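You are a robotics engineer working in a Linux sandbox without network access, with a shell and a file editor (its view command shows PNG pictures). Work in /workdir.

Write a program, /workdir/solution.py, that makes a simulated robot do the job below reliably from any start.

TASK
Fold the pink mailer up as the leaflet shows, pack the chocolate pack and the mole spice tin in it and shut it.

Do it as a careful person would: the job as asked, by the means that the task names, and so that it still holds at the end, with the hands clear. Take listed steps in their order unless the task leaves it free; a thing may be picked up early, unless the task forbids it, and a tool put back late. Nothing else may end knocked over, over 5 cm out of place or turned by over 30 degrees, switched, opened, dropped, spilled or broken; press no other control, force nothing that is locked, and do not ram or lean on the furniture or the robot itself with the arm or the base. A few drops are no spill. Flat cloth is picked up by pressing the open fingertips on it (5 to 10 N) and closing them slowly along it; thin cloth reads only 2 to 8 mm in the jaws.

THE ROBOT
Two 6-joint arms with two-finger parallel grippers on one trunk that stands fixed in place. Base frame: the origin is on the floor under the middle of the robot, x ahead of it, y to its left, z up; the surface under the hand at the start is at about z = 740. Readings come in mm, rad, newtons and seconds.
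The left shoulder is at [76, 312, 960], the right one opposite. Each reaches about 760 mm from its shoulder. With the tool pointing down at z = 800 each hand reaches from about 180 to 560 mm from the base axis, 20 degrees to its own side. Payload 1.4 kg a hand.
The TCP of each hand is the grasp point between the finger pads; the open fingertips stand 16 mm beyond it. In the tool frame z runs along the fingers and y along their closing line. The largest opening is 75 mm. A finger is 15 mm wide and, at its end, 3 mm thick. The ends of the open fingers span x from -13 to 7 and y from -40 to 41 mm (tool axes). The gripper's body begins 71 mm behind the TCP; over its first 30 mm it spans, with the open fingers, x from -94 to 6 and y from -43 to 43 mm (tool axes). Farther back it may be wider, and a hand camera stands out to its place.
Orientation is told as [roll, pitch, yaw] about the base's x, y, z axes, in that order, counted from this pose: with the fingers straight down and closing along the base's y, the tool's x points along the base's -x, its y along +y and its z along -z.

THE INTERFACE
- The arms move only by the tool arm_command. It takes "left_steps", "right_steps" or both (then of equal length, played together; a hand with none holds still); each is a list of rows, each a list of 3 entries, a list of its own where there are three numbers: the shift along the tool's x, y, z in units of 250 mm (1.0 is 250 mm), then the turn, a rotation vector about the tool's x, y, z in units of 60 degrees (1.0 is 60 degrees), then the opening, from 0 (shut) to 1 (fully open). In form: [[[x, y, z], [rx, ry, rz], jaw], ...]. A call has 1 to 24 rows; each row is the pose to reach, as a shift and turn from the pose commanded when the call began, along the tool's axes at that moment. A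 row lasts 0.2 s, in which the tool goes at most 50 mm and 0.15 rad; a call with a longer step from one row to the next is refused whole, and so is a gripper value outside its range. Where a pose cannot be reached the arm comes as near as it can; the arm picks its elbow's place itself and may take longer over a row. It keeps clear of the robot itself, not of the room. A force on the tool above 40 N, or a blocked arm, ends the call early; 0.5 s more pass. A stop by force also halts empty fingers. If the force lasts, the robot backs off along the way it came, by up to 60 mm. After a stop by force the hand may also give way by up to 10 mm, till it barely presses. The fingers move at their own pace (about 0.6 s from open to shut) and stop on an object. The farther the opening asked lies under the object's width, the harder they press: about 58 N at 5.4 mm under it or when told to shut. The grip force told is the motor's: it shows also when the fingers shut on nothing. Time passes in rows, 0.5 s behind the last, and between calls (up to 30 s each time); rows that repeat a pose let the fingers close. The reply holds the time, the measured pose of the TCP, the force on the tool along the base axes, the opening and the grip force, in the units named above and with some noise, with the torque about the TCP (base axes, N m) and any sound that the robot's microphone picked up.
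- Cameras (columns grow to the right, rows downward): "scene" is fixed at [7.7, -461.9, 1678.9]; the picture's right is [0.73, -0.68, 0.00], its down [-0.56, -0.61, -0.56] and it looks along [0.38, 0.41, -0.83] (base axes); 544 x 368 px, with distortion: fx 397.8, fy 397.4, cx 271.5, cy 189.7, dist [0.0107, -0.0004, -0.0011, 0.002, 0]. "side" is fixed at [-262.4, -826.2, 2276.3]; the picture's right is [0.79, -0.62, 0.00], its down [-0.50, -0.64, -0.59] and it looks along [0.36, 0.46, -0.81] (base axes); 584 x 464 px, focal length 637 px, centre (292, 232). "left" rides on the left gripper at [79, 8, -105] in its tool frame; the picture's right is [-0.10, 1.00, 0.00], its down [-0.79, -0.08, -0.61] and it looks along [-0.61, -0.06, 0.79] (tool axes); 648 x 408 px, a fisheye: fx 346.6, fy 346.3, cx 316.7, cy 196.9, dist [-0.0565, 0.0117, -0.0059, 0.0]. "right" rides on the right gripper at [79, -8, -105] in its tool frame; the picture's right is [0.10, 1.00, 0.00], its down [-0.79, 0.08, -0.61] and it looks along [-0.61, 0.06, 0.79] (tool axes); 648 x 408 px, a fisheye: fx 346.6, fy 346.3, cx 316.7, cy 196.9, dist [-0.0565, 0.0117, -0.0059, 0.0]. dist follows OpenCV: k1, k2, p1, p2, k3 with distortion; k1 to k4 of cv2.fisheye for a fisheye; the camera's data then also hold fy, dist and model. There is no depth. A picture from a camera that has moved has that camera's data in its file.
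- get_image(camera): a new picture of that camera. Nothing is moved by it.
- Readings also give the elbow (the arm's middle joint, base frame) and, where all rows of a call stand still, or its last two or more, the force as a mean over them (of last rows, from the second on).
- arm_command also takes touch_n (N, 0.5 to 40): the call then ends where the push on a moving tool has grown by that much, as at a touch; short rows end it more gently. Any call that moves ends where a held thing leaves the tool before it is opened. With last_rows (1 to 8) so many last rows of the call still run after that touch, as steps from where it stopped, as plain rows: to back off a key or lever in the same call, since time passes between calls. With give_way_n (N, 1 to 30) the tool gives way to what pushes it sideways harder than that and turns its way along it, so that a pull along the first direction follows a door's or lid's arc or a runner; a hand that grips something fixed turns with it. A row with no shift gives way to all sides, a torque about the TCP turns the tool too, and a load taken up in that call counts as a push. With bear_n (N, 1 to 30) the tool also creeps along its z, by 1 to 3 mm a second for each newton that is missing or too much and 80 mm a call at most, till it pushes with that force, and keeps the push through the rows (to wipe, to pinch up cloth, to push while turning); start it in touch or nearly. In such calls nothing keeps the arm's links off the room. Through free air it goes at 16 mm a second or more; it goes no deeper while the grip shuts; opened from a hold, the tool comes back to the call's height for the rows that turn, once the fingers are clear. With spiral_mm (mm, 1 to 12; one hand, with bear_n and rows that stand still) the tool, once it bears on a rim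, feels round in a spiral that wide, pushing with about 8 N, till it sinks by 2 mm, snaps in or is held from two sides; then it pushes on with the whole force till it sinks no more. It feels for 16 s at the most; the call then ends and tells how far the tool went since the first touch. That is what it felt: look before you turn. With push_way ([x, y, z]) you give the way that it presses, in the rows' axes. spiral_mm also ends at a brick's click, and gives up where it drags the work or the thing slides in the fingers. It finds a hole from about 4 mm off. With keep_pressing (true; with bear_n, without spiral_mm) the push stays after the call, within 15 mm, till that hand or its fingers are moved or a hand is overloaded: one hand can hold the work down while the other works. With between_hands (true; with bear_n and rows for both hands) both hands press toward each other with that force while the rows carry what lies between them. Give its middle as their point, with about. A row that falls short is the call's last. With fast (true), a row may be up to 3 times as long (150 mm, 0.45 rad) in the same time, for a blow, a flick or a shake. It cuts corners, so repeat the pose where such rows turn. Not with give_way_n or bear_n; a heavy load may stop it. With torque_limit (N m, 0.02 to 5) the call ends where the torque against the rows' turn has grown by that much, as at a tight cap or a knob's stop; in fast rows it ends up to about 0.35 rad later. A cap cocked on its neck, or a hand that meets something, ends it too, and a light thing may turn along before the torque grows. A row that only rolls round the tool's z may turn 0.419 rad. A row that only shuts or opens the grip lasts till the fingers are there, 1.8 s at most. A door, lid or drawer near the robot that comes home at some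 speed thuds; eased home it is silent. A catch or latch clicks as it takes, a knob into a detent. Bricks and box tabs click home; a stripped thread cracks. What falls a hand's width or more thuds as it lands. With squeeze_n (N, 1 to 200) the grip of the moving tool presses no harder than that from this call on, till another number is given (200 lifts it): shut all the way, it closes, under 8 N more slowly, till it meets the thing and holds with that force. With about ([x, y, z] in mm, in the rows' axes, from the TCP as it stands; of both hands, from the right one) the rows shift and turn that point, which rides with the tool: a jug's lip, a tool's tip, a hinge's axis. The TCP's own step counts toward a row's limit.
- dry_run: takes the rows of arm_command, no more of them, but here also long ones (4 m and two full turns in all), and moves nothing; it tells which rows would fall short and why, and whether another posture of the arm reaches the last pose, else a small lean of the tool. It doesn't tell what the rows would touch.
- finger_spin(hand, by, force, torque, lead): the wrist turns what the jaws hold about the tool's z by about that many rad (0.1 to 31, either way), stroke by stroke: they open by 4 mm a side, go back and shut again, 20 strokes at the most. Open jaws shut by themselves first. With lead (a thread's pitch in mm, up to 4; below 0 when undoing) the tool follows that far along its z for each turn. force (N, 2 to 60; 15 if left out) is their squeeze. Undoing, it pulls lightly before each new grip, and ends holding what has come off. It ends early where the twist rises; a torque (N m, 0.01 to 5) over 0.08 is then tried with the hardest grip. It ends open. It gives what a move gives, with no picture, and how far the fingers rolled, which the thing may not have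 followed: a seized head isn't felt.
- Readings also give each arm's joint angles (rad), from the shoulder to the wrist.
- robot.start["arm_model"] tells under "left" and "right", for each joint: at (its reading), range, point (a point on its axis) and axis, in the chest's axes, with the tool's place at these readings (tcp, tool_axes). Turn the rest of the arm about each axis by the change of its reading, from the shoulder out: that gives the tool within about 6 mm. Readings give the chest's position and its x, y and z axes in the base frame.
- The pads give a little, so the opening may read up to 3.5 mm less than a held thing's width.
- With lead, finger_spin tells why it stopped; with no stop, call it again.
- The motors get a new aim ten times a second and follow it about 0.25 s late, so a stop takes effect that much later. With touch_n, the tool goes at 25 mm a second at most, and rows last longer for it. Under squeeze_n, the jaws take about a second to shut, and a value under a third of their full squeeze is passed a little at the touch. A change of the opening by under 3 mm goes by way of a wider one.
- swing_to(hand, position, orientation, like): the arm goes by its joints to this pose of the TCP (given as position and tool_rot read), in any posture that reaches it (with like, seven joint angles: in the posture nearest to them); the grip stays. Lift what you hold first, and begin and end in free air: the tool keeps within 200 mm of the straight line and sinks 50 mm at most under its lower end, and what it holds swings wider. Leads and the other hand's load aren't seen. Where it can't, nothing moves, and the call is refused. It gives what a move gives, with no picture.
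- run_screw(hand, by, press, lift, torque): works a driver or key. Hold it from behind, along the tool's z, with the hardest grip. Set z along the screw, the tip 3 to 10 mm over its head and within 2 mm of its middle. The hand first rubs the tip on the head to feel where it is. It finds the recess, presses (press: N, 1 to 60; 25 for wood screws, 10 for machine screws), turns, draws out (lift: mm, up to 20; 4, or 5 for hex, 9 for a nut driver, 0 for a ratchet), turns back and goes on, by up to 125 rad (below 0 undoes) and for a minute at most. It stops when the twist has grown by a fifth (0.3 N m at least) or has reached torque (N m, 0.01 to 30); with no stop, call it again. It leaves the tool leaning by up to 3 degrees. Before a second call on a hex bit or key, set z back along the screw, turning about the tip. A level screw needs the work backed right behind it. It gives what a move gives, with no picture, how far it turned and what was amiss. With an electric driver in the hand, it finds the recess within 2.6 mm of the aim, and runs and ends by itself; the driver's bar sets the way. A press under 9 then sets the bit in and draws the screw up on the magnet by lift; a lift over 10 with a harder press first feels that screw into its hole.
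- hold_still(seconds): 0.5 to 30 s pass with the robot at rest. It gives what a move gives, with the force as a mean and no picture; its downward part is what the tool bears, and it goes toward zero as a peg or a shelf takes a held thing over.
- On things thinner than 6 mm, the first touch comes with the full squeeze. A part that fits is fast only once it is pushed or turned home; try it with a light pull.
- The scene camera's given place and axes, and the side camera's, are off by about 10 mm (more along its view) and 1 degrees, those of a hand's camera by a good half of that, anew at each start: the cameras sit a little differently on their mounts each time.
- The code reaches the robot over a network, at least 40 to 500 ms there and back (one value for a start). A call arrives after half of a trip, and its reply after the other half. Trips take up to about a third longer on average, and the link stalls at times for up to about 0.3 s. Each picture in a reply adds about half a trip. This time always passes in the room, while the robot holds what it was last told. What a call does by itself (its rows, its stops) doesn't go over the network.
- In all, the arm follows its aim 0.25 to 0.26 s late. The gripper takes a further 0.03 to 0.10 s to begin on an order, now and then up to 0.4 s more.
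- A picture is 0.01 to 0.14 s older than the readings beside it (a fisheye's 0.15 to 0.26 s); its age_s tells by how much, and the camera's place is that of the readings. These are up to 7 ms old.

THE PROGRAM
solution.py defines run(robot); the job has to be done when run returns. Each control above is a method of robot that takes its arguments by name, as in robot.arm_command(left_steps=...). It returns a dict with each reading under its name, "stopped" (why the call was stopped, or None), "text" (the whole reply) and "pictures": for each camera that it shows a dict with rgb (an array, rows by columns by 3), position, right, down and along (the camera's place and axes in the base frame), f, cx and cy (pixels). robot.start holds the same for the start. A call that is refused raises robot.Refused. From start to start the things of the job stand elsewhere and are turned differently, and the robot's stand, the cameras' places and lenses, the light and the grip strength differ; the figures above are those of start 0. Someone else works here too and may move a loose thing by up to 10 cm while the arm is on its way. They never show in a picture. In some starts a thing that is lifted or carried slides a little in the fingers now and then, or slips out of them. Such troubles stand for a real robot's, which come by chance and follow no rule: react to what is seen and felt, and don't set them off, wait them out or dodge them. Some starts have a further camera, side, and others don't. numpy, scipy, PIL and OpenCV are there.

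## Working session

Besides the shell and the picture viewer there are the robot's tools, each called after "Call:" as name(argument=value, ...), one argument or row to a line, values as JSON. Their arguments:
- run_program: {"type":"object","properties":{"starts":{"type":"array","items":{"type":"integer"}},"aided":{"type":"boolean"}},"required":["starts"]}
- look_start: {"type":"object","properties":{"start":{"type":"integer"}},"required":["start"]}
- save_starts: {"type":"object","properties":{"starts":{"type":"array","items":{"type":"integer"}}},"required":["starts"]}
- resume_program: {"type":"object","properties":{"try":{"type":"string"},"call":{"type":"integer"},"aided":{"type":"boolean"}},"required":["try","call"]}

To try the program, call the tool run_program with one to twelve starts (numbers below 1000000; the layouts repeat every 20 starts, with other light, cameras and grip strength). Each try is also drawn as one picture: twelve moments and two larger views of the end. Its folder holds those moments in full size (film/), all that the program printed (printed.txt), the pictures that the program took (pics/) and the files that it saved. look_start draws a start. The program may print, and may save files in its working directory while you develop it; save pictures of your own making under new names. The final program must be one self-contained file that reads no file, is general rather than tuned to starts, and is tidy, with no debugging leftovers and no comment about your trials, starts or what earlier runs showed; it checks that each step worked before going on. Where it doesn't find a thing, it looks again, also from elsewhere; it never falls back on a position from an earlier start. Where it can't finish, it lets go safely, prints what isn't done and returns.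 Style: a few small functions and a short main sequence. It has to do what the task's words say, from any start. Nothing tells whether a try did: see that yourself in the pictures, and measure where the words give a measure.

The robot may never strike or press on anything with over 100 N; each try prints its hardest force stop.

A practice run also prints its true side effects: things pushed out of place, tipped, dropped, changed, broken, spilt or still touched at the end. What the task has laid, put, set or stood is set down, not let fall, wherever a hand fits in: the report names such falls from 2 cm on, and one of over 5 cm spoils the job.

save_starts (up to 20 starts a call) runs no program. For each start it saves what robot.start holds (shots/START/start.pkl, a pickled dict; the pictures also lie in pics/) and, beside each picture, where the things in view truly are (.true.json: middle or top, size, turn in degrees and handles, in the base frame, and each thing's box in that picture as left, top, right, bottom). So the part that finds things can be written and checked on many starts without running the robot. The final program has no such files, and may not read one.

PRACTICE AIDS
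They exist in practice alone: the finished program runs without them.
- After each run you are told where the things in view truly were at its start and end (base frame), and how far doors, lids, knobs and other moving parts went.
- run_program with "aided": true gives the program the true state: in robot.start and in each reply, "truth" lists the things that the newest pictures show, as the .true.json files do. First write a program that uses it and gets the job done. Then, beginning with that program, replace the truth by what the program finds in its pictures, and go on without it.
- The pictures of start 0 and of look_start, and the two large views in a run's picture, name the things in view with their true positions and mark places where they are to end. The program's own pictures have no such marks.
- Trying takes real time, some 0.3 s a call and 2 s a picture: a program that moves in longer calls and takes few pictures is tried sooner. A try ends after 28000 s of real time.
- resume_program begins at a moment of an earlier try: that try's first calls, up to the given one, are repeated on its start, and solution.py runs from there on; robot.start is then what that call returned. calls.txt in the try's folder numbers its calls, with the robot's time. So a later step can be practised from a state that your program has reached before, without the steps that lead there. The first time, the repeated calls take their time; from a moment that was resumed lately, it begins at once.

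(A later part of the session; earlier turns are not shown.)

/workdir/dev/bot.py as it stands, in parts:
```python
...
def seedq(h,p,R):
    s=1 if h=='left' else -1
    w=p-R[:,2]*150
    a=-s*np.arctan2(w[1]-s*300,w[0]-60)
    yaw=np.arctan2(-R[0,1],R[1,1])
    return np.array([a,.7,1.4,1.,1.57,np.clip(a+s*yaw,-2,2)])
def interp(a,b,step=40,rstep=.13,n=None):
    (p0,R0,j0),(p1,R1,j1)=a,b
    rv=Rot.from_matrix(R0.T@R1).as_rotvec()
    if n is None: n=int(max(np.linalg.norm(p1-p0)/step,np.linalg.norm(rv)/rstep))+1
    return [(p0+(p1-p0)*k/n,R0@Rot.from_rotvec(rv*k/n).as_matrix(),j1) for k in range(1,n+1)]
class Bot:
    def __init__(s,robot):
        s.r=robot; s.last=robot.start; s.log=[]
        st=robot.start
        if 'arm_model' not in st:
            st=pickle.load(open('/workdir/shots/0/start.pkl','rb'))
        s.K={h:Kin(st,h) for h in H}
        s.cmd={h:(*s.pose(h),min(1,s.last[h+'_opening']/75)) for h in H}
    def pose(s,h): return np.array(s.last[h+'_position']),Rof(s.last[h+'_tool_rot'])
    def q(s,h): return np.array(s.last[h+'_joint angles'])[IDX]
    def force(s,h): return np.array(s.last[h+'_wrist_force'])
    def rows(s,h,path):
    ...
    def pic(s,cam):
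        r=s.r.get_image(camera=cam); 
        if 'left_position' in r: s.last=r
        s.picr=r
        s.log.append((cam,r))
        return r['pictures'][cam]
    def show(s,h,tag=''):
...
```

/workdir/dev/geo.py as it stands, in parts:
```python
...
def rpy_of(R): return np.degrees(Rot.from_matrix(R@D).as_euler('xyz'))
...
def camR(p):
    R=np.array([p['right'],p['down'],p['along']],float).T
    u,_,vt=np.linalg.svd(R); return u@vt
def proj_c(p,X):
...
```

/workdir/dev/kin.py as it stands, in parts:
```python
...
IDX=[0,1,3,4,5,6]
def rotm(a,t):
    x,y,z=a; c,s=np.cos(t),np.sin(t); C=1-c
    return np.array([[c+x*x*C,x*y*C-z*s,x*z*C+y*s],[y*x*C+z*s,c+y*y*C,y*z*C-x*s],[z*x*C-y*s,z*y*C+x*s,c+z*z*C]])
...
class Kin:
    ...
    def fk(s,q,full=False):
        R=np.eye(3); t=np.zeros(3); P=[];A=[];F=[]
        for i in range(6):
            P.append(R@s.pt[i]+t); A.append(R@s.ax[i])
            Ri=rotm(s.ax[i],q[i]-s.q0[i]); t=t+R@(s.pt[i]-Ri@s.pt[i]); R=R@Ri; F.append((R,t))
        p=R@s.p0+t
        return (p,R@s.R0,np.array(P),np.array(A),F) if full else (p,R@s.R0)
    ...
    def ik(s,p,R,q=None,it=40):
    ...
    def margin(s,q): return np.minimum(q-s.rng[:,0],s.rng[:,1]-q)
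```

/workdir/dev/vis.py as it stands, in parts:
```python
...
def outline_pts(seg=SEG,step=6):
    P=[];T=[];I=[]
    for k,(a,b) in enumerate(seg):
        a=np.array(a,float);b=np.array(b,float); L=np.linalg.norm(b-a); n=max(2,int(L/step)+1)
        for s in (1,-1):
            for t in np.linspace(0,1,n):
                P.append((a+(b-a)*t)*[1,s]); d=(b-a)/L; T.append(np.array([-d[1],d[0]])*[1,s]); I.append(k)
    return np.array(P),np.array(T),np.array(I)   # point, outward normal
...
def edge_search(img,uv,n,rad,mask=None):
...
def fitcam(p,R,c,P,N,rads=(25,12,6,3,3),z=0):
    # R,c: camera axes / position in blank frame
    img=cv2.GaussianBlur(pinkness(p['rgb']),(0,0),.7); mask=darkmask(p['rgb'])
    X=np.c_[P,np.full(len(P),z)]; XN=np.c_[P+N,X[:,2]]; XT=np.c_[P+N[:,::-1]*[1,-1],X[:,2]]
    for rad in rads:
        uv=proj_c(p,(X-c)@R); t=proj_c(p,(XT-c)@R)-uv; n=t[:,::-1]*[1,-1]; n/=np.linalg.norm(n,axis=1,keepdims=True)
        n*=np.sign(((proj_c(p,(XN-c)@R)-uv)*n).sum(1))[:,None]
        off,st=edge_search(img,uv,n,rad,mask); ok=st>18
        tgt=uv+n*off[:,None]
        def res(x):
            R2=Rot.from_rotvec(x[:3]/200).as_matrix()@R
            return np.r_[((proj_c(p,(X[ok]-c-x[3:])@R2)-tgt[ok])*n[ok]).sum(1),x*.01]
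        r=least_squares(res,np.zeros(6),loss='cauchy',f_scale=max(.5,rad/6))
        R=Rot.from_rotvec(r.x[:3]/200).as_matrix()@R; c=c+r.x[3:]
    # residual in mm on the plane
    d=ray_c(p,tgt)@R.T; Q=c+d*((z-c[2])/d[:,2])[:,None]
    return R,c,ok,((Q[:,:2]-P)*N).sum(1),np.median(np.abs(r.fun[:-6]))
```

```bash
cd /workdir/dev; cat > cal.py <<'EOF'
from vis import *
from bot import seedq
SEG=[((-113.8,14),(-113.8,82)),((-111.6,89),(-110.3,103)),((-106.9,112.6),(-97.8,128.3)),((-94,131.9),(-60,131.9)),
 ((-52.8,135),(-52.8,149)),((-48.4,162),(-45.6,216)),((-43,218.5),(-14,218.5)),((14,218.5),(43,218.5)),((45.8,216),(48.6,162)),((53,149),(53,135)),
 ((60,132.1),(94,132.1)),((98.7,128.6),(107.7,112.9)),((129.3,107),(141,118)),((143,119.8),(155,128.4)),((161,130.9),(186,130.9)),((189.9,127.5),(205.2,84.4)),((219,72.5),(248,72.5)),((271.3,48),(271.3,3))]
OP,ON,_=outline_pts(SEG)
ZS=np.r_[np.arange(12,-11,-2.),np.arange(-18,-49,-3.)]
TH=np.where(ZS>-13,2.27+(12-ZS)*.166,8.68+(-18-ZS)*.404); SL=np.where(ZS>-13,.165,.384)
def finger_pts(op):
    P=[];N=[]
    for s in (1,-1):
        for z,t,sl in zip(ZS,TH,SL):
            P.append([7,s*(op/2+t),z]); N.append([0,s*np.cos(sl),np.sin(sl)])
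        for k in range(4): P.append([7,s*(op/2+.8),15]); N.append([0,0,1])
    return np.array(P),np.array(N)
def fit_mount(shots,R0,c0):
    R,c=R0,c0
    for rad in (22,12,5,4):
        obs=[]
        for p,op in shots:
            img=-cv2.GaussianBlur(p['rgb'][...,0].astype(np.float32),(0,0),.6)
            P,N=finger_pts(op); T=np.cross(N,[1,0,0])
            uv=proj_c(p,(P-c)@R); t=proj_c(p,(P+T-c)@R)-uv; n=t[:,::-1]*[1,-1]; n/=np.linalg.norm(n,axis=1,keepdims=True)
            n*=np.sign(((proj_c(p,(P+N-c)@R)-uv)*n).sum(1))[:,None]
            off,st=edge_search(img,uv,n,rad); obs.append((P,uv+n*off[:,None],n,st>20))
        def un(x): return Rot.from_rotvec(np.radians(x[:3])).as_matrix()@R0,c0+x[3:]
        def res(x):
            R2,c2=un(x)
            return np.concatenate([(((proj_c(p,(P-c2)@R2)-tg)*n).sum(1))[ok] for P,tg,n,ok in obs])
        s=max(.5,rad/8)
        def rob(x):
            e=res(x); return np.r_[np.sign(e)*s*np.sqrt(np.log1p((e/s)**2)),x*[1,3,1,.05,.05,.05]]
        r=least_squares(rob,np.zeros(6) if rad==22 else r.x); R,c=un(r.x)
    return R,c,np.median(np.abs(res(r.x)))
SAG=np.radians([0,.05,0,.75,.6,0])
class True_:
    """maps read poses to true ones"""
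    def __init__(s,K,mount): s.K=K; s.nom=mount; s.mount=mount; s.x=np.zeros(18); s.data=[]
    def sag(s,q):
        p,R,Pp,A,F=s.K.fk(q,True)
        ms=np.array([1.5,1,.45,.4,.7]); C=np.array([(Pp[1]+Pp[2])/2,(Pp[2]+Pp[3])/2,Pp[4],Pp[5],p-R[:,2]*110-R[:,0]*44])
        t=np.zeros(6)
        for j in range(1,6):
            m=(ms[j-1:,None]*(C[j-1:]-Pp[j])).sum(0); t[j]=9.81e-3*(-m[1]*A[j][0]+m[0]*A[j][1])
        return SAG*t
    def true(s,q,x=None,sag=None):
        x=s.x if x is None else x
        p,R=s.K.fk(q+np.radians(x[:6])+(s.sag(q) if sag is None else sag))
        B=Rot.from_rotvec(np.radians(x[6:9])).as_matrix(); o=np.array([320,0,743.])
        return B@(p+R@x[15:18]-o)+o+x[9:12],B@R@Rot.from_rotvec(np.radians(x[12:15])).as_matrix()
    def read(s,p,R,q):
        x=s.x; B=Rot.from_rotvec(np.radians(x[6:9])).as_matrix(); o=np.array([320,0,743.])
        R=B.T@R@Rot.from_rotvec(np.radians(x[12:15])).as_matrix().T; p=B.T@(p-o-x[9:12])+o-R@x[15:18]
        q,ok=s.K.ik(p,R,q+np.radians(x[:6])); q=q-np.radians(x[:6]); q=q-s.sag(q)
        return (*s.K.fk(q),q,ok)
    def q_of(s,pic,q):
        R=camR(pic)@s.nom[0].T; return s.K.ik(np.array(pic['position'])-R@s.nom[1],R,q)[0]
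    def cam(s,q):
        p,R=s.true(q); return R@s.mount[0],p+R@s.mount[1]
    def add(s,q,Rc,c,w=1):
        s.data.append((q,s.sag(q),Rc,c,w))
    def fit(s):
        def res(x):
            o=[]
            for q,sg,Rc,c,w in s.data:
                p,R=s.true(q,x,sg); Rt=Rc@s.mount[0].T
                o+=[w*(p-(c-Rt@s.mount[1])),w*2*np.degrees(Rot.from_matrix(R@Rt.T).as_rotvec())]
            return np.r_[np.concatenate(o),x*np.repeat([.3,.25,.35,.06,.5,.2],3)]
        r=least_squares(res,s.x); s.x=r.x
        return r.fun[:-18].reshape(-1,6)
def nominal_mount(S,h):
    p=S['pictures'][h]; pt,Rt=np.array(S[h+'_position']),Rof(S[h+'_tool_rot'])
    return Rt.T@camR(p),Rt.T@(p['position']-pt)
EOF
cat > t.py <<'EOF'
from cal import *
import pickle,time
S=pickle.load(open('/workdir/runs/005_start0/start.pkl','rb'))
L=pickle.load(open('/workdir/runs/005_start0/log.pkl','rb'))
Rb=rotm([0,0,1],np.radians(-1.8)); cb=np.array([318.3,10,743]); out={}
for h,i0,ops in (('left',0,(75.3,.1)),('right',14,(75,.1))):
    t=time.time()
    T=True_(Kin(S,h),nominal_mount(S,h)); pics=[L[i0+i][1]['pictures'][h] for i in range(14)]
    R,c,e=fit_mount([(pics[10],ops[0]),(pics[13],ops[1])],*T.nom); T.mount=(R,c)
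    print(h,c-T.nom[1],np.degrees(Rot.from_matrix(R@T.nom[0].T).as_rotvec()),e)
    for p in pics[:11]:
        Rt=camR(p)@T.nom[0].T; q=T.q_of(p,seedq(h,np.array(p['position'])-Rt@T.nom[1],Rt))
        Rc,c=T.cam(q); R2,c2,ok,e,med=fitcam(p,Rb.T@Rc,Rb.T@(c-cb),OP,ON,rads=(30,20,12,6,4))
        T.add(q,Rb@R2,Rb@c2+cb)
    e=T.fit(); print(np.sqrt((e**2).mean(0)),T.x,time.time()-t); out[h]=T
    p,R=T.true(q); print(T.read(p,R,q)[2]-q)
pickle.dump(out,open('cal0.pkl','wb'))
EOF
python3 t.py 2>&1 | grep -v Warn
```

```text
left [-2.93 -2.01  2.25] [-0.01  0.5   0.07] 0.11820798062183475
[0.44 0.32 0.38 0.16 0.23 0.18] [ 0.05 -0.    0.01  1.46  1.55  0.56 -0.04 -1.06 -0.65  7.74 -4.49  1.6   0.1  -0.62 -0.28  0.3   1.1  -0.83] 0.4967329502105713
[ 0. -0.  0.  0.  0.  0.]
right [-7.03  0.7   4.39] [-0.63  0.56  0.54] 0.09091334676364979
[0.66 0.37 0.3  0.11 0.23 0.18] [-1.22  0.18  0.2   1.51 -2.08 -0.29 -0.24 -1.36  0.48  8.92  0.05  0.19 -0.09 -0.57 -0.03  1.3  -0.32 -2.98] 0.511284351348877
[ 0. -0.  0.  0.  0. -0.]
```

```bash
cd /workdir/dev; cat > bot2.py <<'EOF'
from cal import *
from bot import H,interp
import pickle,os
TIP=np.array([3.,0,15])
def A(*a): return np.array(a,float)
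def Rz(d): return rotm([0,0,1],np.radians(d))
def Ry(d): return rotm([0,1,0],np.radians(d))
def Rx(d): return rotm([1,0,0],np.radians(d))
def ori(yaw=0,tilt=0,head=0):
    """vertical tool turned by yaw, then leaned by tilt so that the fingers point toward heading"""
    return Rz(head)@Ry(-tilt)@Rz(yaw-head)@D
class Bot:
    def __init__(s,robot,T):
        s.r=robot; s.last=robot.start; s.log=[]; s.T=T; s.truth={}
        s.Rb=np.eye(3); s.cb=np.zeros(3); s.note(s.last)
        s.cmd={h:s.read(h) for h in H}; s.jaw={h:min(1,s.last[h+'_opening']/75) for h in H}
        s.goal={h:s.T[h].true(s.q(h)) for h in H}
        s.out=open('out.txt','w')
    def say(s,*a): print(*a,file=s.out,flush=True)
    def note(s,r):
        if 'left_position' in r: s.last=r
        s.seen={t['name'].replace('pink mailer ',''):t for t in r.get('truth',[])}; s.truth.update(s.seen)
    def frame(s,x,y,yaw): s.cb=A(x,y,740); s.Rb=Rz(yaw)
    def read(s,h): return np.array(s.last[h+'_position']),Rof(s.last[h+'_tool_rot'])
    def q(s,h): return s.T[h].K.ik(*s.read(h),np.array(s.last[h+'_joint angles'])[IDX])[0]
    def local(s,p,R): return s.Rb.T@(p+R@TIP-s.cb),s.Rb.T@R
    def pose(s,h): return s.local(*s.T[h].true(s.q(h)))
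    def aim(s,h): return s.local(*s.goal[h])
    def force(s,h): return s.Rb.T@np.array(s.last[h+'_wrist_force'])
    def play(s,paths,**kw):
        n=max(len(v) for v in paths.values()); W={}
        for h,v in paths.items():
            q=s.q(h); W[h]=[]
            for p,R,j in v+[v[-1]]*(n-len(v)):
                Rw=s.Rb@R; pw=s.cb+s.Rb@p-Rw@TIP
                pr,Rr,q,ok=s.T[h].read(pw,Rw,q)
                if not ok or s.T[h].K.margin(q).min()<0: raise RuntimeError(f'unreachable {h} {p} {rpy_of(R)} {q}')
                W[h].append((pr,Rr,j,pw,Rw))
        for i in range(0,n,24):
            a={h+'_steps':[[list(s.cmd[h][1].T@(p-s.cmd[h][0])/250),list(Rot.from_matrix(s.cmd[h][1].T@R).as_rotvec()/(np.pi/3)),float(j)] for p,R,j,_,_ in v[i:i+24]] for h,v in W.items()}
            r=s.r.arm_command(**a,**kw); s.note(r)
            for h,v in W.items():
                w=v[i:i+24][-1]; s.cmd[h]=w[:2]; s.jaw[h]=w[2]; s.goal[h]=w[3:]
            extra=[l for l in r['text'].split('\n') if not l.startswith(('t:','left_','right_','chest','left joints','right joints'))]
            if extra: s.say('  EXTRA',extra)
            if r['stopped']:
                for h in paths: s.cmd[h]=s.read(h); s.goal[h]=s.T[h].true(s.q(h))
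                return False
        return True
    def line(s,h,pts,step=35,rstep=.12):
        out=[];a=(*s.aim(h),s.jaw[h])
        for b in pts:
            b=(a[0] if b[0] is None else np.array(b[0],float),a[1] if len(b)<2 or b[1] is None else b[1],a[2] if len(b)<3 or b[2] is None else b[2])
            out+=interp(a,b,step,rstep); a=b
        return out
    def go(s,h,p,R=None,j=None,step=35,rstep=.12,**kw): return s.play({h:s.line(h,[(p,R,j)],step,rstep)},**kw)
    def via(s,h,pts,step=35,rstep=.12,**kw): return s.play({h:s.line(h,pts,step,rstep)},**kw)
    def both(s,l,r,step=35,rstep=.12,**kw): return s.play({'left':s.line('left',l,step,rstep),'right':s.line('right',r,step,rstep)},**kw)
    def pic(s,cam):
        r=s.r.get_image(camera=cam); s.note(r); s.log.append((cam,r,{k:v for k,v in s.last.items() if k!='pictures'}))
        return r['pictures'][cam]
    def angles(s):
        short=lambda n:''.join(w[0] for w in n.split()).upper() if ' ' in n else n
        m=s.seen.get('pink mailer'); o=''
        if m: o=f"box {(s.Rb.T@(A(*m['centre'])-s.cb)).round(0)} {m['yaw']+90:.0f} t{m['tilt']} "
        return o+' '.join(f"{short(n)}={t['now']:.0f}" for n,t in sorted(s.seen.items()) if 'now' in t)
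    def show(s,h,tag=''):
        p,R=s.pose(h); s.say(tag,h[0],f"t{s.last['t']}",p.round(1),'aim-',(s.aim(h)[0]-p).round(1),'F',s.force(h).round(1),'op',s.last[h+'_opening'],s.angles())
    def save(s,name='log.pkl'): pickle.dump(s.log,open(name,'wb'))
EOF
cat > ../solution.py <<'EOF'
import sys; sys.path.insert(0,'/workdir/dev')
from bot2 import *
def run(robot):
    b=Bot(robot,pickle.load(open('/workdir/dev/cal0.pkl','rb'))); b.frame(318.3,10,-1.8)
    h='right'
    b.go(h,(0,-260,60),ori(),0)
    for R,j,n in [(ori(),0,'vert'),(ori(0,45,0),0,'pitch45 camside down'),(ori(0,30,180),0,'pitch-30'),(ori(0,45,90),0,'roll45')]:
        b.via(h,[((0,-260,30),R,j),((0,-260,8),)]); b.show(h,n)
        for z in (2,0,-2,-4,-8,-12):
            b.go(h,(0,-260,z)); b.show(h)
        b.go(h,(0,-260,30))
    h='left'
    b.via(h,[((0,30,60),ori(0,25,-90),0),((0,30,10),)]); b.show(h)
    b.go(h,(0,30,-10),step=2,touch_n=3); b.show(h,'touch')
    b.go(h,None,bear_n=10,keep_pressing=True); b.show(h,'bear')
    h='right'; R=ori(0,40,90)
    b.via(h,[((0,-235,20),R),((0,-235,0),)]); b.pic('side'); b.pic('right'); b.show(h)
    for v in (-226,-222,-219,-216,-213,-210):
        b.go(h,(0,v,0),step=2); b.show(h)
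    for z in (3,6,10,15):
        b.go(h,(0,-210,z),step=2); b.show(h)
    b.pic('right'); b.pic('left'); b.show('left')
    b.save()
EOF
```

```text
(no output)
```

Call:
run_program(
  starts=[0],
  aided=true,
)

```text
start 0: the program ran to its end; ended at 71 s after 51 calls; force stops 0; side effects: gift box is still touched; picture: runs/006_start0/film.png
truly, at the start (base frame, mm): pink mailer middle [318.0, 10.0, 741.0], turned -92.0 degrees; chocolate pack middle [591.0, 195.0, 750.0], turned -7.0 degrees; pink mailer inside top [322.0, 10.0, 743.0], turned -92.0 degrees; mole spice tin middle [509.0, -191.0, 750.0], turned -144.0 degrees; masa trough middle [531.0, -632.0, 752.0], turned -82.0 degrees; pink mailer left inner wall middle [323.0, 199.0, 741.0], turned to -0.0 degrees (shut 90.0, open 0.0); pink mailer right inner wall middle [313.0, -179.0, 741.0], turned to -0.0 degrees (shut 90.0, open 0.0); crank grip middle [705.0, -535.0, 767.0], turned -90.0 degrees; pink mailer left wall top middle [323.0, 165.0, 741.0], turned to -0.0 degrees (shut 90.0, open 0.0); pink mailer right wall top middle [314.0, -145.0, 741.0], turned to -0.0 degrees (shut 90.0, open 0.0); pink mailer left outer wall middle [322.0, 130.0, 741.0], turned to -0.0 degrees (shut 90.0, open 0.0)
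truly, at the end (base frame, mm): pink mailer middle [318.0, 4.0, 741.0], turned -91.0 degrees; chocolate pack middle [591.0, 195.0, 750.0], turned -7.0 degrees; pink mailer inside top [322.0, 4.0, 743.0], turned -91.0 degrees; mole spice tin middle [509.0, -191.0, 750.0], turned -144.0 degrees; pink mailer right inner wall middle [313.0, -184.0, 742.0], turned to -0.0 degrees (shut 90.0, open 0.0); pink mailer right wall top middle [314.0, -150.0, 742.0], turned to 0.0 degrees (shut 90.0, open 0.0); pink mailer left outer wall middle [321.0, 124.0, 741.0], turned to 0.0 degrees (shut 90.0, open 0.0); pink mailer back wall middle [401.0, 2.0, 741.0], turned to 0.0 degrees (shut 90.0, open 0.0); pink mailer front wall middle [235.0, 6.0, 742.0], turned to 0.0 degrees (shut 90.0, open 0.0); pink mailer left back ear middle [402.0, 110.0, 742.0], turned to 0.0 degrees (shut 90.0, open 0.0); pink mailer left front ear middle [239.0, 114.0, 742.0], turned to 0.0 degrees (shut 90.0, open 0.0); pink mailer right outer wall middle [315.0, -116.0, 742.0], turned to 0.1 degrees (shut 90.0, open 0.0); pink mailer left wall top middle [322.0, 159.0, 742.0], turned to -0.0 degrees (shut 90.0, open 0.0); pink mailer right back ear middle [397.0, -105.0, 742.0], turned to 0.0 degrees (shut 90.0, open 0.0); pink mailer left inner wall middle [323.0, 193.0, 742.0], turned to -0.0 degrees (shut 90.0, open 0.0); pink mailer right front ear middle [234.0, -101.0, 742.0], turned to -0.0 degrees (shut 90.0, open 0.0)
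truly, parts that move: pink mailer left inner wall turns from 90 (shut) to 0 (open) degrees: -0 at the start, -0 to -0 on the way, -0 at the end; pink mailer right inner wall turns from 90 (shut) to 0 (open) degrees: -0 at the start, -0 to -0 on the way, -0 at the end; pink mailer left wall top turns from 90 (shut) to 0 (open) degrees: -0 at the start, -0 to -0 on the way, -0 at the end; pink mailer right wall top turns from 90 (shut) to 0 (open) degrees: -0 at the start, -0 to -0 on the way, 0 at the end; pink mailer left outer wall turns from 90 (shut) to 0 (open) degrees: -0 at the start, -0 to -0 on the way, 0 at the end; pink mailer right outer wall turns from 90 (shut) to 0 (open) degrees: -0 at the start, -0 to 0.1 on the way, 0.1 at the end; pink mailer right back ear turns from 90 (shut) to 0 (open) degrees: 0 at the start, 0 to 0 on the way, 0 at the end; pink mailer right front ear turns from 90 (shut) to 0 (open) degrees: -0 at the start, -0 to -0 on the way, -0 at the end
```

```bash
cd /workdir; cat $(ls -d runs/* | tail -1)/out.txt
```

```text
vert r t4.0 [   0.5 -258.1    8.2] aim- [-0.5 -1.9 -0.2] F [-1.6  0.   2.1] op 0.1 box [-0. -0.  1.] -2 t0 BW=-0 FW=0 LBE=0 LFE=-0 lid=-0 RBE=0 RFE=-0 RIW=-0 RLW=0 ROW=-0 RWT=-0 TF=-0
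 r t5.1 [   0.2 -257.9    2.4] aim- [-0.2 -2.1 -0.4] F [-0.5  0.2  7.1] op 0.1 box [-0. -0.  1.] -2 t0 BW=-0 FW=0 LBE=0 LFE=-0 lid=-0 RBE=0 RFE=-0 RIW=-0 RLW=0 ROW=-0 RWT=-0 TF=-0
 r t6.3 [   0.1 -258.     2.1] aim- [-0.1 -2.  -2.1] F [-0.9  0.2  9.8] op 0.1 box [-0. -0.  1.] -2 t0 BW=-0 FW=0 LBE=0 LFE=-0 lid=-0 RBE=0 RFE=-0 RIW=-0 RLW=0 ROW=-0 RWT=-0 TF=-0
 r t7.5 [  -0.1 -257.9    1.6] aim- [ 0.1 -2.1 -3.6] F [-1.2 -0.1 17.8] op 0.1 box [-0. -0.  1.] -2 t0 BW=-0 FW=0 LBE=0 LFE=-0 lid=-0 RBE=0 RFE=-0 RIW=-0 RLW=0 ROW=-0 RWT=-0 TF=-0
 r t8.7 [  -0.3 -258.     1.4] aim- [ 0.3 -2.  -5.4] F [ 0.7  0.4 21.6] op 0.1 box [-0. -0.  1.] -2 t0 BW=-0 FW=0 LBE=0 LFE=-0 lid=-0 RBE=0 RFE=-0 RIW=-0 RLW=0 ROW=-0 RWT=-0 TF=-0
 r t9.9 [  -3.8 -258.6   -0.1] aim- [ 3.8 -1.4 -7.9] F [ 1.9 -0.1 30. ] op 0.1 box [-0. -0.  1.] -2 t0 BW=-0 FW=0 LBE=0 LFE=-0 lid=-0 RBE=0 RFE=-0 RIW=-0 RLW=0 ROW=-0 RWT=-0 TF=-0
 r t11.0 [  -5.2 -259.    -2.1] aim- [ 5.2 -1.  -9.9] F [ 0.9 -0.9 35.4] op 0.1 box [-0. -0.  1.] -2 t0 BW=-0 FW=0 LBE=0 LFE=-0 lid=-0 RBE=0 RFE=-0 RIW=-0 RLW=0 ROW=-0 RWT=-0 TF=-0
  EXTRA ["right hand out of reach, approached as far as the arm can: row 5 (row 5: the arm would meet the robot's body; short by 2.0 mm and 0.14 rad)"]
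pitch45 camside down r t14.3 [  -2.  -260.8   30.1] aim- [  2.    0.8 -22.1] F [ 3.2  0.6 -1.7] op 0.1 box [-0. -0.  1.] -2 t0 BW=-0 FW=0 LBE=0 LFE=-0 lid=-0 RBE=0 RFE=-0 RIW=-0 RLW=0 ROW=-0 RWT=-0 TF=-0
  EXTRA ["right hand out of reach, approached as far as the arm can: row 1 (row 1: the arm would meet the robot's body; short by 6.0 mm and 0.0 rad)"]
 r t15.5 [  -1.4 -260.2   29.9] aim- [  1.4   0.2 -27.9] F [-0.3  0.7 -0.1] op 0.1 box [-0. -0.  1.] -2 t0 BW=-0 FW=0 LBE=0 LFE=-0 lid=-0 RBE=0 RFE=-0 RIW=-0 RLW=0 ROW=-0 RWT=-0 TF=-0
 r t16.6 [  -1.5 -260.2   29.2] aim- [  1.5   0.2 -29.2] F [ 0.1 -0.8  2.8] op 0.1 box [-0. -0.  1.] -2 t0 BW=-0 FW=0 LBE=0 LFE=-0 lid=-0 RBE=0 RFE=-0 RIW=-0 RLW=0 ROW=-0 RWT=-0 TF=-0
 r t17.8 [  -1.6 -260.3   29.2] aim- [  1.6   0.3 -31.2] F [-0.7 -0.6  1.9] op 0.1 box [-0. -0.  1.] -2 t0 BW=-0 FW=0 LBE=0 LFE=-0 lid=-0 RBE=0 RFE=-0 RIW=-0 RLW=0 ROW=-0 RWT=-0 TF=-0
 r t19.1 [  -1.6 -260.3   29.2] aim- [  1.6   0.3 -33.2] F [-1.   0.5  0.1] op 0.1 box [-0. -0.  1.] -2 t0 BW=-0 FW=0 LBE=0 LFE=-0 lid=-0 RBE=0 RFE=-0 RIW=-0 RLW=0 ROW=-0 RWT=-0 TF=-0
  EXTRA ["right hand out of reach, approached as far as the arm can: row 1 (row 1: the arm would meet the robot's body; short by 4.0 mm and 0.0 rad)"]
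 r t20.2 [  -1.7 -260.3   29.1] aim- [  1.7   0.3 -37.1] F [-0.5 -0.2  1.7] op 0.1 box [-0. -0.  1.] -2 t0 BW=-0 FW=0 LBE=0 LFE=-0 lid=-0 RBE=0 RFE=-0 RIW=-0 RLW=0 ROW=-0 RWT=-0 TF=-0
  EXTRA ["right hand out of reach, approached as far as the arm can: row 1 (row 1: the arm would meet the robot's body; short by 4.0 mm and 0.0 rad)"]
 r t21.3 [  -1.7 -260.3   29.1] aim- [  1.7   0.3 -41.1] F [-0.2  0.2  1.2] op 0.1 box [-0. -0.  1.] -2 t0 BW=-0 FW=0 LBE=0 LFE=-0 lid=-0 RBE=0 RFE=-0 RIW=-0 RLW=0 ROW=-0 RWT=-0 TF=-0
  EXTRA ['right hand out of reach, approached as far as the arm can: row 11 (row 11: joint 4 at its end (1 is at the shoulder); short by 2.0 mm and 0.14 rad)']
pitch-30 r t25.8 [  14.3 -261.5   64. ] aim- [-14.3   1.5 -56. ] F [-3.9 -0.6  1.6] op 0.1 box [-0. -0.  1.] -2 t0 BW=-0 FW=0 LBE=0 LOW=-0 lid=-0 RBE=0 RFE=-0 RIW=-0 RLW=0 ROW=-0 RWT=-0 TF=-0
 r t26.9 [  10.8 -261.3   61.4] aim- [-10.8   1.3 -59.4] F [-2.3 -0.7  2.7] op 0.1 box [-0. -0.  1.] -2 t0 BW=-0 FW=0 LBE=0 LOW=-0 lid=-0 RBE=0 RFE=-0 RIW=-0 RLW=0 ROW=-0 RWT=-0 TF=-0
 r t28.1 [   9.7 -261.5   59.3] aim- [ -9.7   1.5 -59.3] F [ 0.6 -0.3  0.2] op 0.1 box [-0. -0.  1.] -2 t0 BW=-0 FW=0 LBE=0 LOW=-0 lid=-0 RBE=0 RFE=-0 RIW=-0 RLW=0 ROW=-0 RWT=-0 TF=-0
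 r t29.2 [   9.6 -261.2   57.8] aim- [ -9.6   1.2 -59.8] F [-4.  -0.1  1.5] op 0.1 box [-0. -0.  1.] -2 t0 BW=-0 FW=0 LBE=0 LOW=-0 lid=-0 RBE=0 RFE=-0 RIW=-0 RLW=0 ROW=-0 RWT=-0 TF=-0
 r t30.3 [   9.8 -261.4   55.4] aim- [ -9.8   1.4 -59.4] F [-2.9  0.2  1.8] op 0.1 box [-0. -0.  1.] -2 t0 BW=-0 FW=0 LBE=0 LOW=-0 lid=-0 RBE=0 RFE=-0 RIW=-0 RLW=0 ROW=-0 RWT=-0 TF=-0
 r t31.5 [   9.1 -261.3   51.2] aim- [ -9.1   1.3 -59.2] F [-1.1 -0.3  1.7] op 0.1 box [-0. -0.  1.] -2 t0 BW=-0 FW=0 LBE=0 LOW=-0 lid=-0 RBE=0 RFE=-0 RIW=-0 RLW=0 ROW=-0 RWT=-0 TF=-0
 r t32.7 [   8.5 -261.5   47.5] aim- [ -8.5   1.5 -59.5] F [-0.8  0.3  1.6] op 0.1 box [-0. -0.  1.] -2 t0 BW=-0 FW=0 LBE=0 LOW=-0 lid=-0 RBE=0 RFE=-0 RIW=-0 RLW=0 ROW=-0 RWT=-0 TF=-0
  EXTRA ['right hand out of reach, approached as far as the arm can: row 2 (row 2: joint 4 at its end (1 is at the shoulder); short by 21.0 mm and 0.0 rad)']
roll45 r t36.9 [   6.9 -262.3   47.1] aim- [ -6.9   2.3 -39.1] F [-1.4 -0.   2. ] op 0.1 box [-0. -0.  1.] -2 t0 BW=-0 FW=0 LBE=0 LIW=-0 lid=-0 RBE=0 RFE=-0 RIW=-0 RLW=0 ROW=-0 RWT=-0 TF=-0
 r t38.0 [   5.4 -262.2   40.6] aim- [ -5.4   2.2 -38.6] F [0.4 0.2 1.1] op 0.1 box [-0. -0.  1.] -2 t0 BW=-0 FW=0 LBE=0 LIW=-0 lid=-0 RBE=0 RFE=-0 RIW=-0 RLW=0 ROW=-0 RWT=-0 TF=-0
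 r t39.1 [   5.1 -262.4   39.3] aim- [ -5.1   2.4 -39.3] F [ 0.4 -0.4  0.3] op 0.1 box [-0. -0.  1.] -2 t0 BW=-0 FW=0 LBE=0 LIW=-0 lid=-0 RBE=0 RFE=-0 RIW=-0 RLW=0 ROW=-0 RWT=-0 TF=-0
 r t40.2 [   4.2 -262.7   36.3] aim- [ -4.2   2.7 -38.3] F [-0.1  0.8  2.1] op 0.1 box [-0. -0.  1.] -2 t0 BW=-0 FW=0 LBE=0 LIW=-0 lid=-0 RBE=0 RFE=-0 RIW=-0 RLW=0 ROW=-0 RWT=-0 TF=-0
 r t41.5 [   3.7 -262.9   35.2] aim- [ -3.7   2.9 -39.2] F [0.7 0.9 1.8] op 0.1 box [-0. -0.  1.] -2 t0 BW=-0 FW=0 LBE=0 LIW=-0 lid=-0 RBE=0 RFE=-0 RIW=-0 RLW=0 ROW=-0 RWT=-0 TF=-0
 r t42.7 [   3.  -262.6   31.7] aim- [ -3.    2.6 -39.7] F [-0.1  0.4  0.9] op 0.1 box [-0. -0.  1.] -2 t0 BW=-0 FW=0 LBE=0 LIW=-0 lid=-0 RBE=0 RFE=-0 RIW=-0 RLW=0 ROW=-0 RWT=-0 TF=-0
 r t43.8 [   2.  -262.1   27.6] aim- [ -2.    2.1 -39.6] F [-0.5  0.1  1.4] op 0.1 box [-0. -0.  1.] -2 t0 BW=-0 FW=0 LBE=0 LFE=-0 lid=-0 RBE=0 RFE=-0 RIW=-0 RLW=0 ROW=-0 RWT=-0 TF=-0
 l t49.6 [ 0.1 30.9 10.2] aim- [-0.1 -0.9 -0.2] F [0.1 0.  1. ] op 0.0 box [-0. -0.  1.] -2 t0 BW=-0 FW=0 LBE=0 LFE=-0 LIW=-0 LOW=-0 LWT=-0 lid=-0 RBE=0 RIW=-0 ROW=-0 RWT=-0
  EXTRA ["stopped in row 3 (left hand): the force on the tool changed by as much as was asked; the commanded pose now lies on the row's line, as far along as the tool got"]
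touch l t51.2 [-0.5 30.8  6.9] aim- [0. 0. 0.] F [ 2.6 -1.5 -0.6] op 0.0 box [-0. -0.  1.] -2 t0 BW=-0 FW=0 LBE=0 LFE=-0 LIW=-0 LOW=-0 LWT=-0 lid=-0 RBE=0 RIW=-0 ROW=-0 RWT=-0
bear l t52.3 [-0.4 29.2  5.2] aim- [-0.1  1.5  1.7] F [-2.8  2.   2.8] op 0.0 box [-0. -0.  1.] -2 t0 BW=0 FW=0 LBE=0 LFE=0 LIW=-0 LOW=0 LWT=-0 lid=-0 RBE=0 RIW=-0 ROW=0 RWT=-0
 r t53.7 [   5.4 -238.    39.2] aim- [ -5.4   3.  -39.2] F [ 0.7 -0.3  1.1] op 0.1 box [-0. -4.  1.] -2 t0 BW=0 FW=0 LBE=0 LFE=0 LIW=-0 LOW=0 LWT=-0 lid=-0 RBE=0 RIW=0 ROW=0 RWT=0
 r t57.0 [   4.6 -230.7   37.4] aim- [ -4.6   4.7 -37.4] F [ 0.5 -1.  -0.7] op 0.1 box [-0. -4.  1.] -1 t0 BW=0 FW=0 LBE=0 LFE=0 LIW=-0 LOW=0 LWT=-0 RBE=0 RFE=0 RIW=0 ROW=0 RWT=0
 r t58.6 [   3.9 -226.3   37.4] aim- [ -3.9   4.3 -37.4] F [ 1.8 -1.8 -2. ] op 0.1 box [-0. -5.  1.] -1 t0 BW=0 FW=0 LBE=0 LFE=0 LIW=-0 LOW=0 LWT=-0 RBE=0 RFE=0 RIW=0 ROW=0 RWT=0
 r t60.0 [   4.2 -223.9   37.1] aim- [ -4.2   4.9 -37.1] F [ 0.9 -1.8 -1.2] op 0.1 box [-0. -5.  1.] -1 t0 BW=0 FW=0 LBE=0 LFE=0 LIW=-0 LOW=0 LWT=-0 RBE=0 RFE=0 RIW=0 ROW=0 RWT=0
 r t61.3 [   4.8 -221.3   36.7] aim- [ -4.8   5.3 -36.7] F [-1.2 -0.7 -1.1] op 0.1 box [-0. -5.  1.] -1 t0 BW=0 FW=0 LBE=0 LFE=0 LIW=-0 LOW=0 LWT=-0 RBE=0 RFE=0 RIW=0 ROW=0 RWT=0
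 r t62.7 [   4.  -218.5   36.1] aim- [ -4.    5.5 -36.1] F [ 1.1 -0.8 -1.2] op 0.1 box [-0. -5.  1.] -1 t0 BW=0 FW=0 LBE=0 LFE=0 LIW=-0 LOW=0 LWT=-0 RBE=0 RFE=0 RIW=0 ROW=0 RWT=0
 r t64.0 [   4.5 -215.3   35.7] aim- [ -4.5   5.3 -35.7] F [ 1.8 -1.3 -1.4] op 0.1 box [-0. -5.  1.] -1 t0 BW=0 FW=0 LBE=0 LFE=0 LIW=-0 LOW=0 LWT=-0 RBE=0 RFE=0 RIW=0 ROW=0 RWT=0
 r t65.4 [   5.7 -214.6   37.8] aim- [ -5.7   4.6 -34.8] F [-0.5 -0.7 -1.9] op 0.1 box [-0. -5.  1.] -1 t0 BW=0 FW=0 LBE=0 LFE=0 LIW=-0 LOW=0 LWT=-0 RBE=0 RFE=0 RIW=0 ROW=0 RWT=0
 r t66.8 [   5.9 -214.1   41.2] aim- [ -5.9   4.1 -35.2] F [ 0.4 -1.1 -2.1] op 0.1 box [-0. -5.  1.] -1 t0 BW=0 FW=0 LBE=0 LFE=0 LIW=-0 LOW=0 LWT=-0 RBE=0 RFE=-0 RIW=-0 ROW=0 RWT=0
 r t68.3 [   7.5 -214.9   45.8] aim- [ -7.5   4.9 -35.8] F [ 0.3 -0.1 -2.4] op 0.1 box [-0. -6.  1.] -1 t0 BW=0 FW=0 LBE=0 LFE=0 LIW=-0 LOW=0 LWT=-0 RBE=0 RFE=-0 RIW=-0 ROW=0 RWT=0
 r t69.9 [   8.3 -214.4   49.4] aim- [ -8.3   4.4 -34.4] F [ 2.1 -1.  -2.1] op 0.1 box [-0. -6.  1.] -1 t0 BW=0 FW=0 LBE=0 LFE=0 LIW=-0 LOW=0 LWT=-0 RBE=0 RFE=-0 RIW=-0 ROW=0 RWT=0
 l t69.9 [-1.5 23.3  3.5] aim- [0.9 7.5 3.3] F [ 0.4  3.9 12. ] op 0.0 box [-0. -6.  1.] -1 t0 BW=0 FW=0 LBE=0 LFE=0 LIW=-0 LOW=0 LWT=-0 RBE=0 RFE=-0 RIW=-0 ROW=0 RWT=0
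```

```bash
cd /workdir/dev
python3 - <<'EOF'
s=open('bot2.py').read()
s=s.replace("TIP=np.array([3.,0,15])","TIP=np.array([3.,0,17])")
s=s.replace("            if r['stopped']:","            if 'out of reach' in r['text']: raise RuntimeError('out of reach')\n            if r['stopped']:")
s=s.replace("def angles(s):","def angles(s,only=None):").replace("if 'now' in t)","if 'now' in t and abs(t['now'])>.9)")
s=s.replace("""s.say(tag,h[0],f"t{s.last['t']}",p.round(1),'aim-',(s.aim(h)[0]-p).round(1),'F',s.force(h).round(1),'op',s.last[h+'_opening'],s.angles())""",
"""f=lambda v,n=1:','.join(f'{x:.{n}f}' for x in v); s.say(tag,h[0],f(p),'e',f(s.aim(h)[0]-p),'F',f(s.force(h),0),s.angles())""")
s=s.replace("""o=f"box {(s.Rb.T@(A(*m['centre'])-s.cb)).round(0)} {m['yaw']+90:.0f} t{m['tilt']} \"""","""o="box %.0f,%.0f,%.0f "%tuple(s.Rb.T@(A(*m['centre'])-s.cb))+f"{m['yaw']+90:.0f} t{m['tilt']} \"""")
open('bot2.py','w').write(s)
EOF
cat > ../solution.py <<'EOF'
import sys; sys.path.insert(0,'/workdir/dev')
from bot2 import *
def run(robot):
    b=Bot(robot,pickle.load(open('/workdir/dev/cal0.pkl','rb'))); b.frame(318.3,10,-1.8)
    h='left'
    b.via(h,[((0,50,60),ori(0,25,-90),0),((0,50,10),)]); b.show(h)
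    b.go(h,(0,50,0),step=3); b.show(h,'press')
    h='right'; R=ori(0,40,90)
    b.via(h,[((0,-260,80),R,0),((0,-235,20),R),((0,-235,4),)]); b.show(h)
    b.go(h,(0,-235,1),step=2); b.show(h)
    for v in (-226,-222,-219,-216):
        b.go(h,(0,v,1),step=2); b.show(h)
    b.pic('right')
    for z in (3,6,10,15):
        b.go(h,(0,-216,z),step=2); b.show(h)
    b.pic('right'); b.pic('left'); b.show('left')
    b.go(h,(0,-200,15),step=3); b.show(h)
    b.go(h,(0,-170,20),step=5); b.show(h); b.pic('left')
    b.go(h,(0,-140,25),step=5); b.show(h); b.pic('left')
    b.go(h,(0,-115,30),step=5); b.show(h); b.pic('left')
    b.go(h,(0,-230,30)); b.show(h); 
    b.note(robot.hold_still(seconds=10)); b.show(h); b.pic('left')
    b.save()
EOF
```

```text
(no output)
```

Call:
run_program(
  starts=[0],
  aided=true,
)

```text
start 0: the program ran to its end; ended at 49 s after 25 calls; force stops 0; side effects: gift box is still touched; picture: runs/007_start0/film.png
truly, at the start (base frame, mm): pink mailer middle [318.0, 10.0, 741.0], turned -92.0 degrees; chocolate pack middle [591.0, 195.0, 750.0], turned -7.0 degrees; pink mailer inside top [322.0, 10.0, 743.0], turned -92.0 degrees; mole spice tin middle [509.0, -191.0, 750.0], turned -144.0 degrees; masa trough middle [531.0, -632.0, 752.0], turned -82.0 degrees; pink mailer left inner wall middle [323.0, 199.0, 741.0], turned to -0.0 degrees (shut 90.0, open 0.0); pink mailer right inner wall middle [313.0, -179.0, 741.0], turned to -0.0 degrees (shut 90.0, open 0.0); crank grip middle [705.0, -535.0, 767.0], turned -90.0 degrees; pink mailer left wall top middle [323.0, 165.0, 741.0], turned to -0.0 degrees (shut 90.0, open 0.0); pink mailer right wall top middle [314.0, -145.0, 741.0], turned to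 -0.0 degrees (shut 90.0, open 0.0); pink mailer left outer wall middle [322.0, 130.0, 741.0], turned to -0.0 degrees (shut 90.0, open 0.0)
truly, at the end (base frame, mm): pink mailer middle [318.0, 10.0, 741.0], turned -92.0 degrees; chocolate pack middle [591.0, 195.0, 750.0], turned -7.0 degrees; pink mailer inside top [322.0, 10.0, 743.0], turned -92.0 degrees; mole spice tin middle [509.0, -191.0, 750.0], turned -144.0 degrees; pink mailer right inner wall middle [313.0, -179.0, 742.0], turned to 0.2 degrees (shut 90.0, open 0.0); pink mailer left outer wall middle [322.0, 130.0, 741.0], turned to 0.0 degrees (shut 90.0, open 0.0); pink mailer right wall top middle [314.0, -145.0, 742.0], turned to 0.3 degrees (shut 90.0, open 0.0); pink mailer left back ear middle [403.0, 115.0, 741.0], turned to 0.0 degrees (shut 90.0, open 0.0); pink mailer left front ear middle [240.0, 120.0, 742.0], turned to 0.0 degrees (shut 90.0, open 0.0); pink mailer back wall middle [401.0, 8.0, 741.0], turned to 0.0 degrees (shut 90.0, open 0.0); pink mailer left wall top middle [323.0, 165.0, 742.0], turned to -0.0 degrees (shut 90.0, open 0.0); pink mailer front wall middle [236.0, 12.0, 742.0], turned to 0.0 degrees (shut 90.0, open 0.0); pink mailer right outer wall middle [315.0, -110.0, 742.0], turned to 0.1 degrees (shut 90.0, open 0.0); pink mailer left inner wall middle [324.0, 199.0, 742.0], turned to -0.0 degrees (shut 90.0, open 0.0); pink mailer right back ear middle [397.0, -100.0, 742.0], turned to 0.0 degrees (shut 90.0, open 0.0); pink mailer right front ear middle [234.0, -95.0, 742.0], turned to -0.0 degrees (shut 90.0, open 0.0)
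truly, parts that move: pink mailer left inner wall turns from 90 (shut) to 0 (open) degrees: -0 at the start, -0 to -0 on the way, -0 at the end; pink mailer right inner wall turns from 90 (shut) to 0 (open) degrees: -0 at the start, -0 to 0.2 on the way, 0.2 at the end; pink mailer left wall top turns from 90 (shut) to 0 (open) degrees: -0 at the start, -0 to -0 on the way, -0 at the end; pink mailer right wall top turns from 90 (shut) to 0 (open) degrees: -0 at the start, -0 to 0.3 on the way, 0.3 at the end; pink mailer left outer wall turns from 90 (shut) to 0 (open) degrees: -0 at the start, -0 to -0 on the way, 0 at the end; pink mailer left back ear turns from 90 (shut) to 0 (open) degrees: 0 at the start, 0 to 0 on the way, 0 at the end; pink mailer left front ear turns from 90 (shut) to 0 (open) degrees: -0 at the start, -0 to -0 on the way, 0 at the end; pink mailer back wall turns from 90 (shut) to 0 (open) degrees: -0 at the start, -0 to -0 on the way, 0 at the end
```

```bash
cd /workdir; cat $(ls -d runs/* | tail -1)/out.txt
```

```text
 l -1.0,49.6,10.9 e 1.0,0.4,-0.9 F 0,1,2 box -0,-0,1 -2 t0 
press l -1.7,49.0,2.6 e 1.7,1.0,-2.6 F -3,2,6 box -0,-0,1 -2 t0 
 r 0.4,-236.4,4.5 e -0.4,1.4,-0.5 F 0,-1,2 box -0,-0,1 -2 t0 
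 r -0.1,-236.7,1.8 e 0.1,1.7,-0.8 F -0,0,1 box -0,-0,1 -2 t0 
 r 0.1,-230.5,1.3 e -0.1,4.5,-0.3 F 3,-10,8 box -0,-0,1 -2 t0 
 r 0.3,-227.6,1.1 e -0.3,5.6,-0.1 F 1,-11,9 box -0,-0,1 -2 t0 
 r 0.4,-223.4,1.4 e -0.4,4.4,-0.4 F 3,-8,6 box -0,-0,1 -2 t0 
 r 0.4,-222.7,0.9 e -0.4,6.7,0.1 F 1,-15,12 box -0,-0,1 -2 t0 
 r 0.4,-223.1,1.3 e -0.4,7.1,1.7 F 3,-12,6 box -0,-0,1 -2 t0 
 r 0.2,-223.4,2.3 e -0.2,7.4,3.7 F -1,-5,-2 box -0,-0,1 -2 t0 
 r 0.2,-219.2,7.5 e -0.2,3.2,2.5 F 2,-2,-2 box -0,-0,1 -2 t0 
 r -0.4,-218.2,11.9 e 0.4,2.2,3.1 F 0,-0,-3 box -0,-0,1 -2 t0 
 l -2.0,48.7,2.8 e 2.0,1.3,-2.8 F -1,1,5 box -0,-0,1 -2 t0 
 r -0.9,-202.0,13.3 e 0.9,2.0,1.7 F 3,-1,-2 box -0,-0,1 -2 t0 
 r -1.0,-170.4,18.5 e 1.0,0.4,1.5 F 2,1,-2 box -0,-0,1 -2 t0 
 r -1.8,-140.6,24.8 e 1.8,0.6,0.2 F 2,0,-2 box -0,-0,1 -2 t0 
 r -2.3,-115.6,29.8 e 2.3,0.6,0.2 F -0,-1,-3 box -0,-0,1 -2 t0 
 r -0.4,-229.1,28.9 e 0.4,-0.9,1.1 F -4,-0,2 box -0,-0,1 -2 t0 
 r -0.4,-229.0,29.0 e 0.4,-1.0,1.0 F 1,0,-0 box -0,-0,1 -2 t0 
```

```bash
cd /workdir; cat > solution.py <<'EOF'
import sys; sys.path.insert(0,'/workdir/dev')
from bot2 import *
def run(robot):
    b=Bot(robot,pickle.load(open('/workdir/dev/cal0.pkl','rb'))); b.frame(318.3,10,-1.8)
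    h='left'
    b.via(h,[((0,50,60),ori(0,25,-90),0),((0,50,10),)]); b.go(h,(0,50,-1),step=3); b.show(h,'press')
    h='right'
    for lean in (15,35,55):
        R=ori(0,lean,90); o=R@A(0,37.5,0)   # the lower finger's inner edge follows the path
        b.via(h,[(A(25,-235,60)+o,R,1),(A(25,-228,6)+o,)]); b.say('lean',lean)
        for z in (2,0,-2):
            b.go(h,A(25,-228,z)+o,step=2); b.say(b.pose(h)[0]-o,b.force(h))
        z0=b.pose(h)[0][2]-o[2]
        for v,z in ((-219,0),(-214,0),(-213,3),(-213,6),(-213,10)):
            b.go(h,A(25,v,z0+z)+o,step=2); b.say(b.pose(h)[0]-o,b.force(h),b.angles())
            if z==0 and v==-214: b.pic('right')
        b.pic('right')
        if b.seen['right outer wall']['now']>1.5: break
        b.go(h,A(25,-235,10)+o)
    b.save()
EOF
```

```text
(no output)
```

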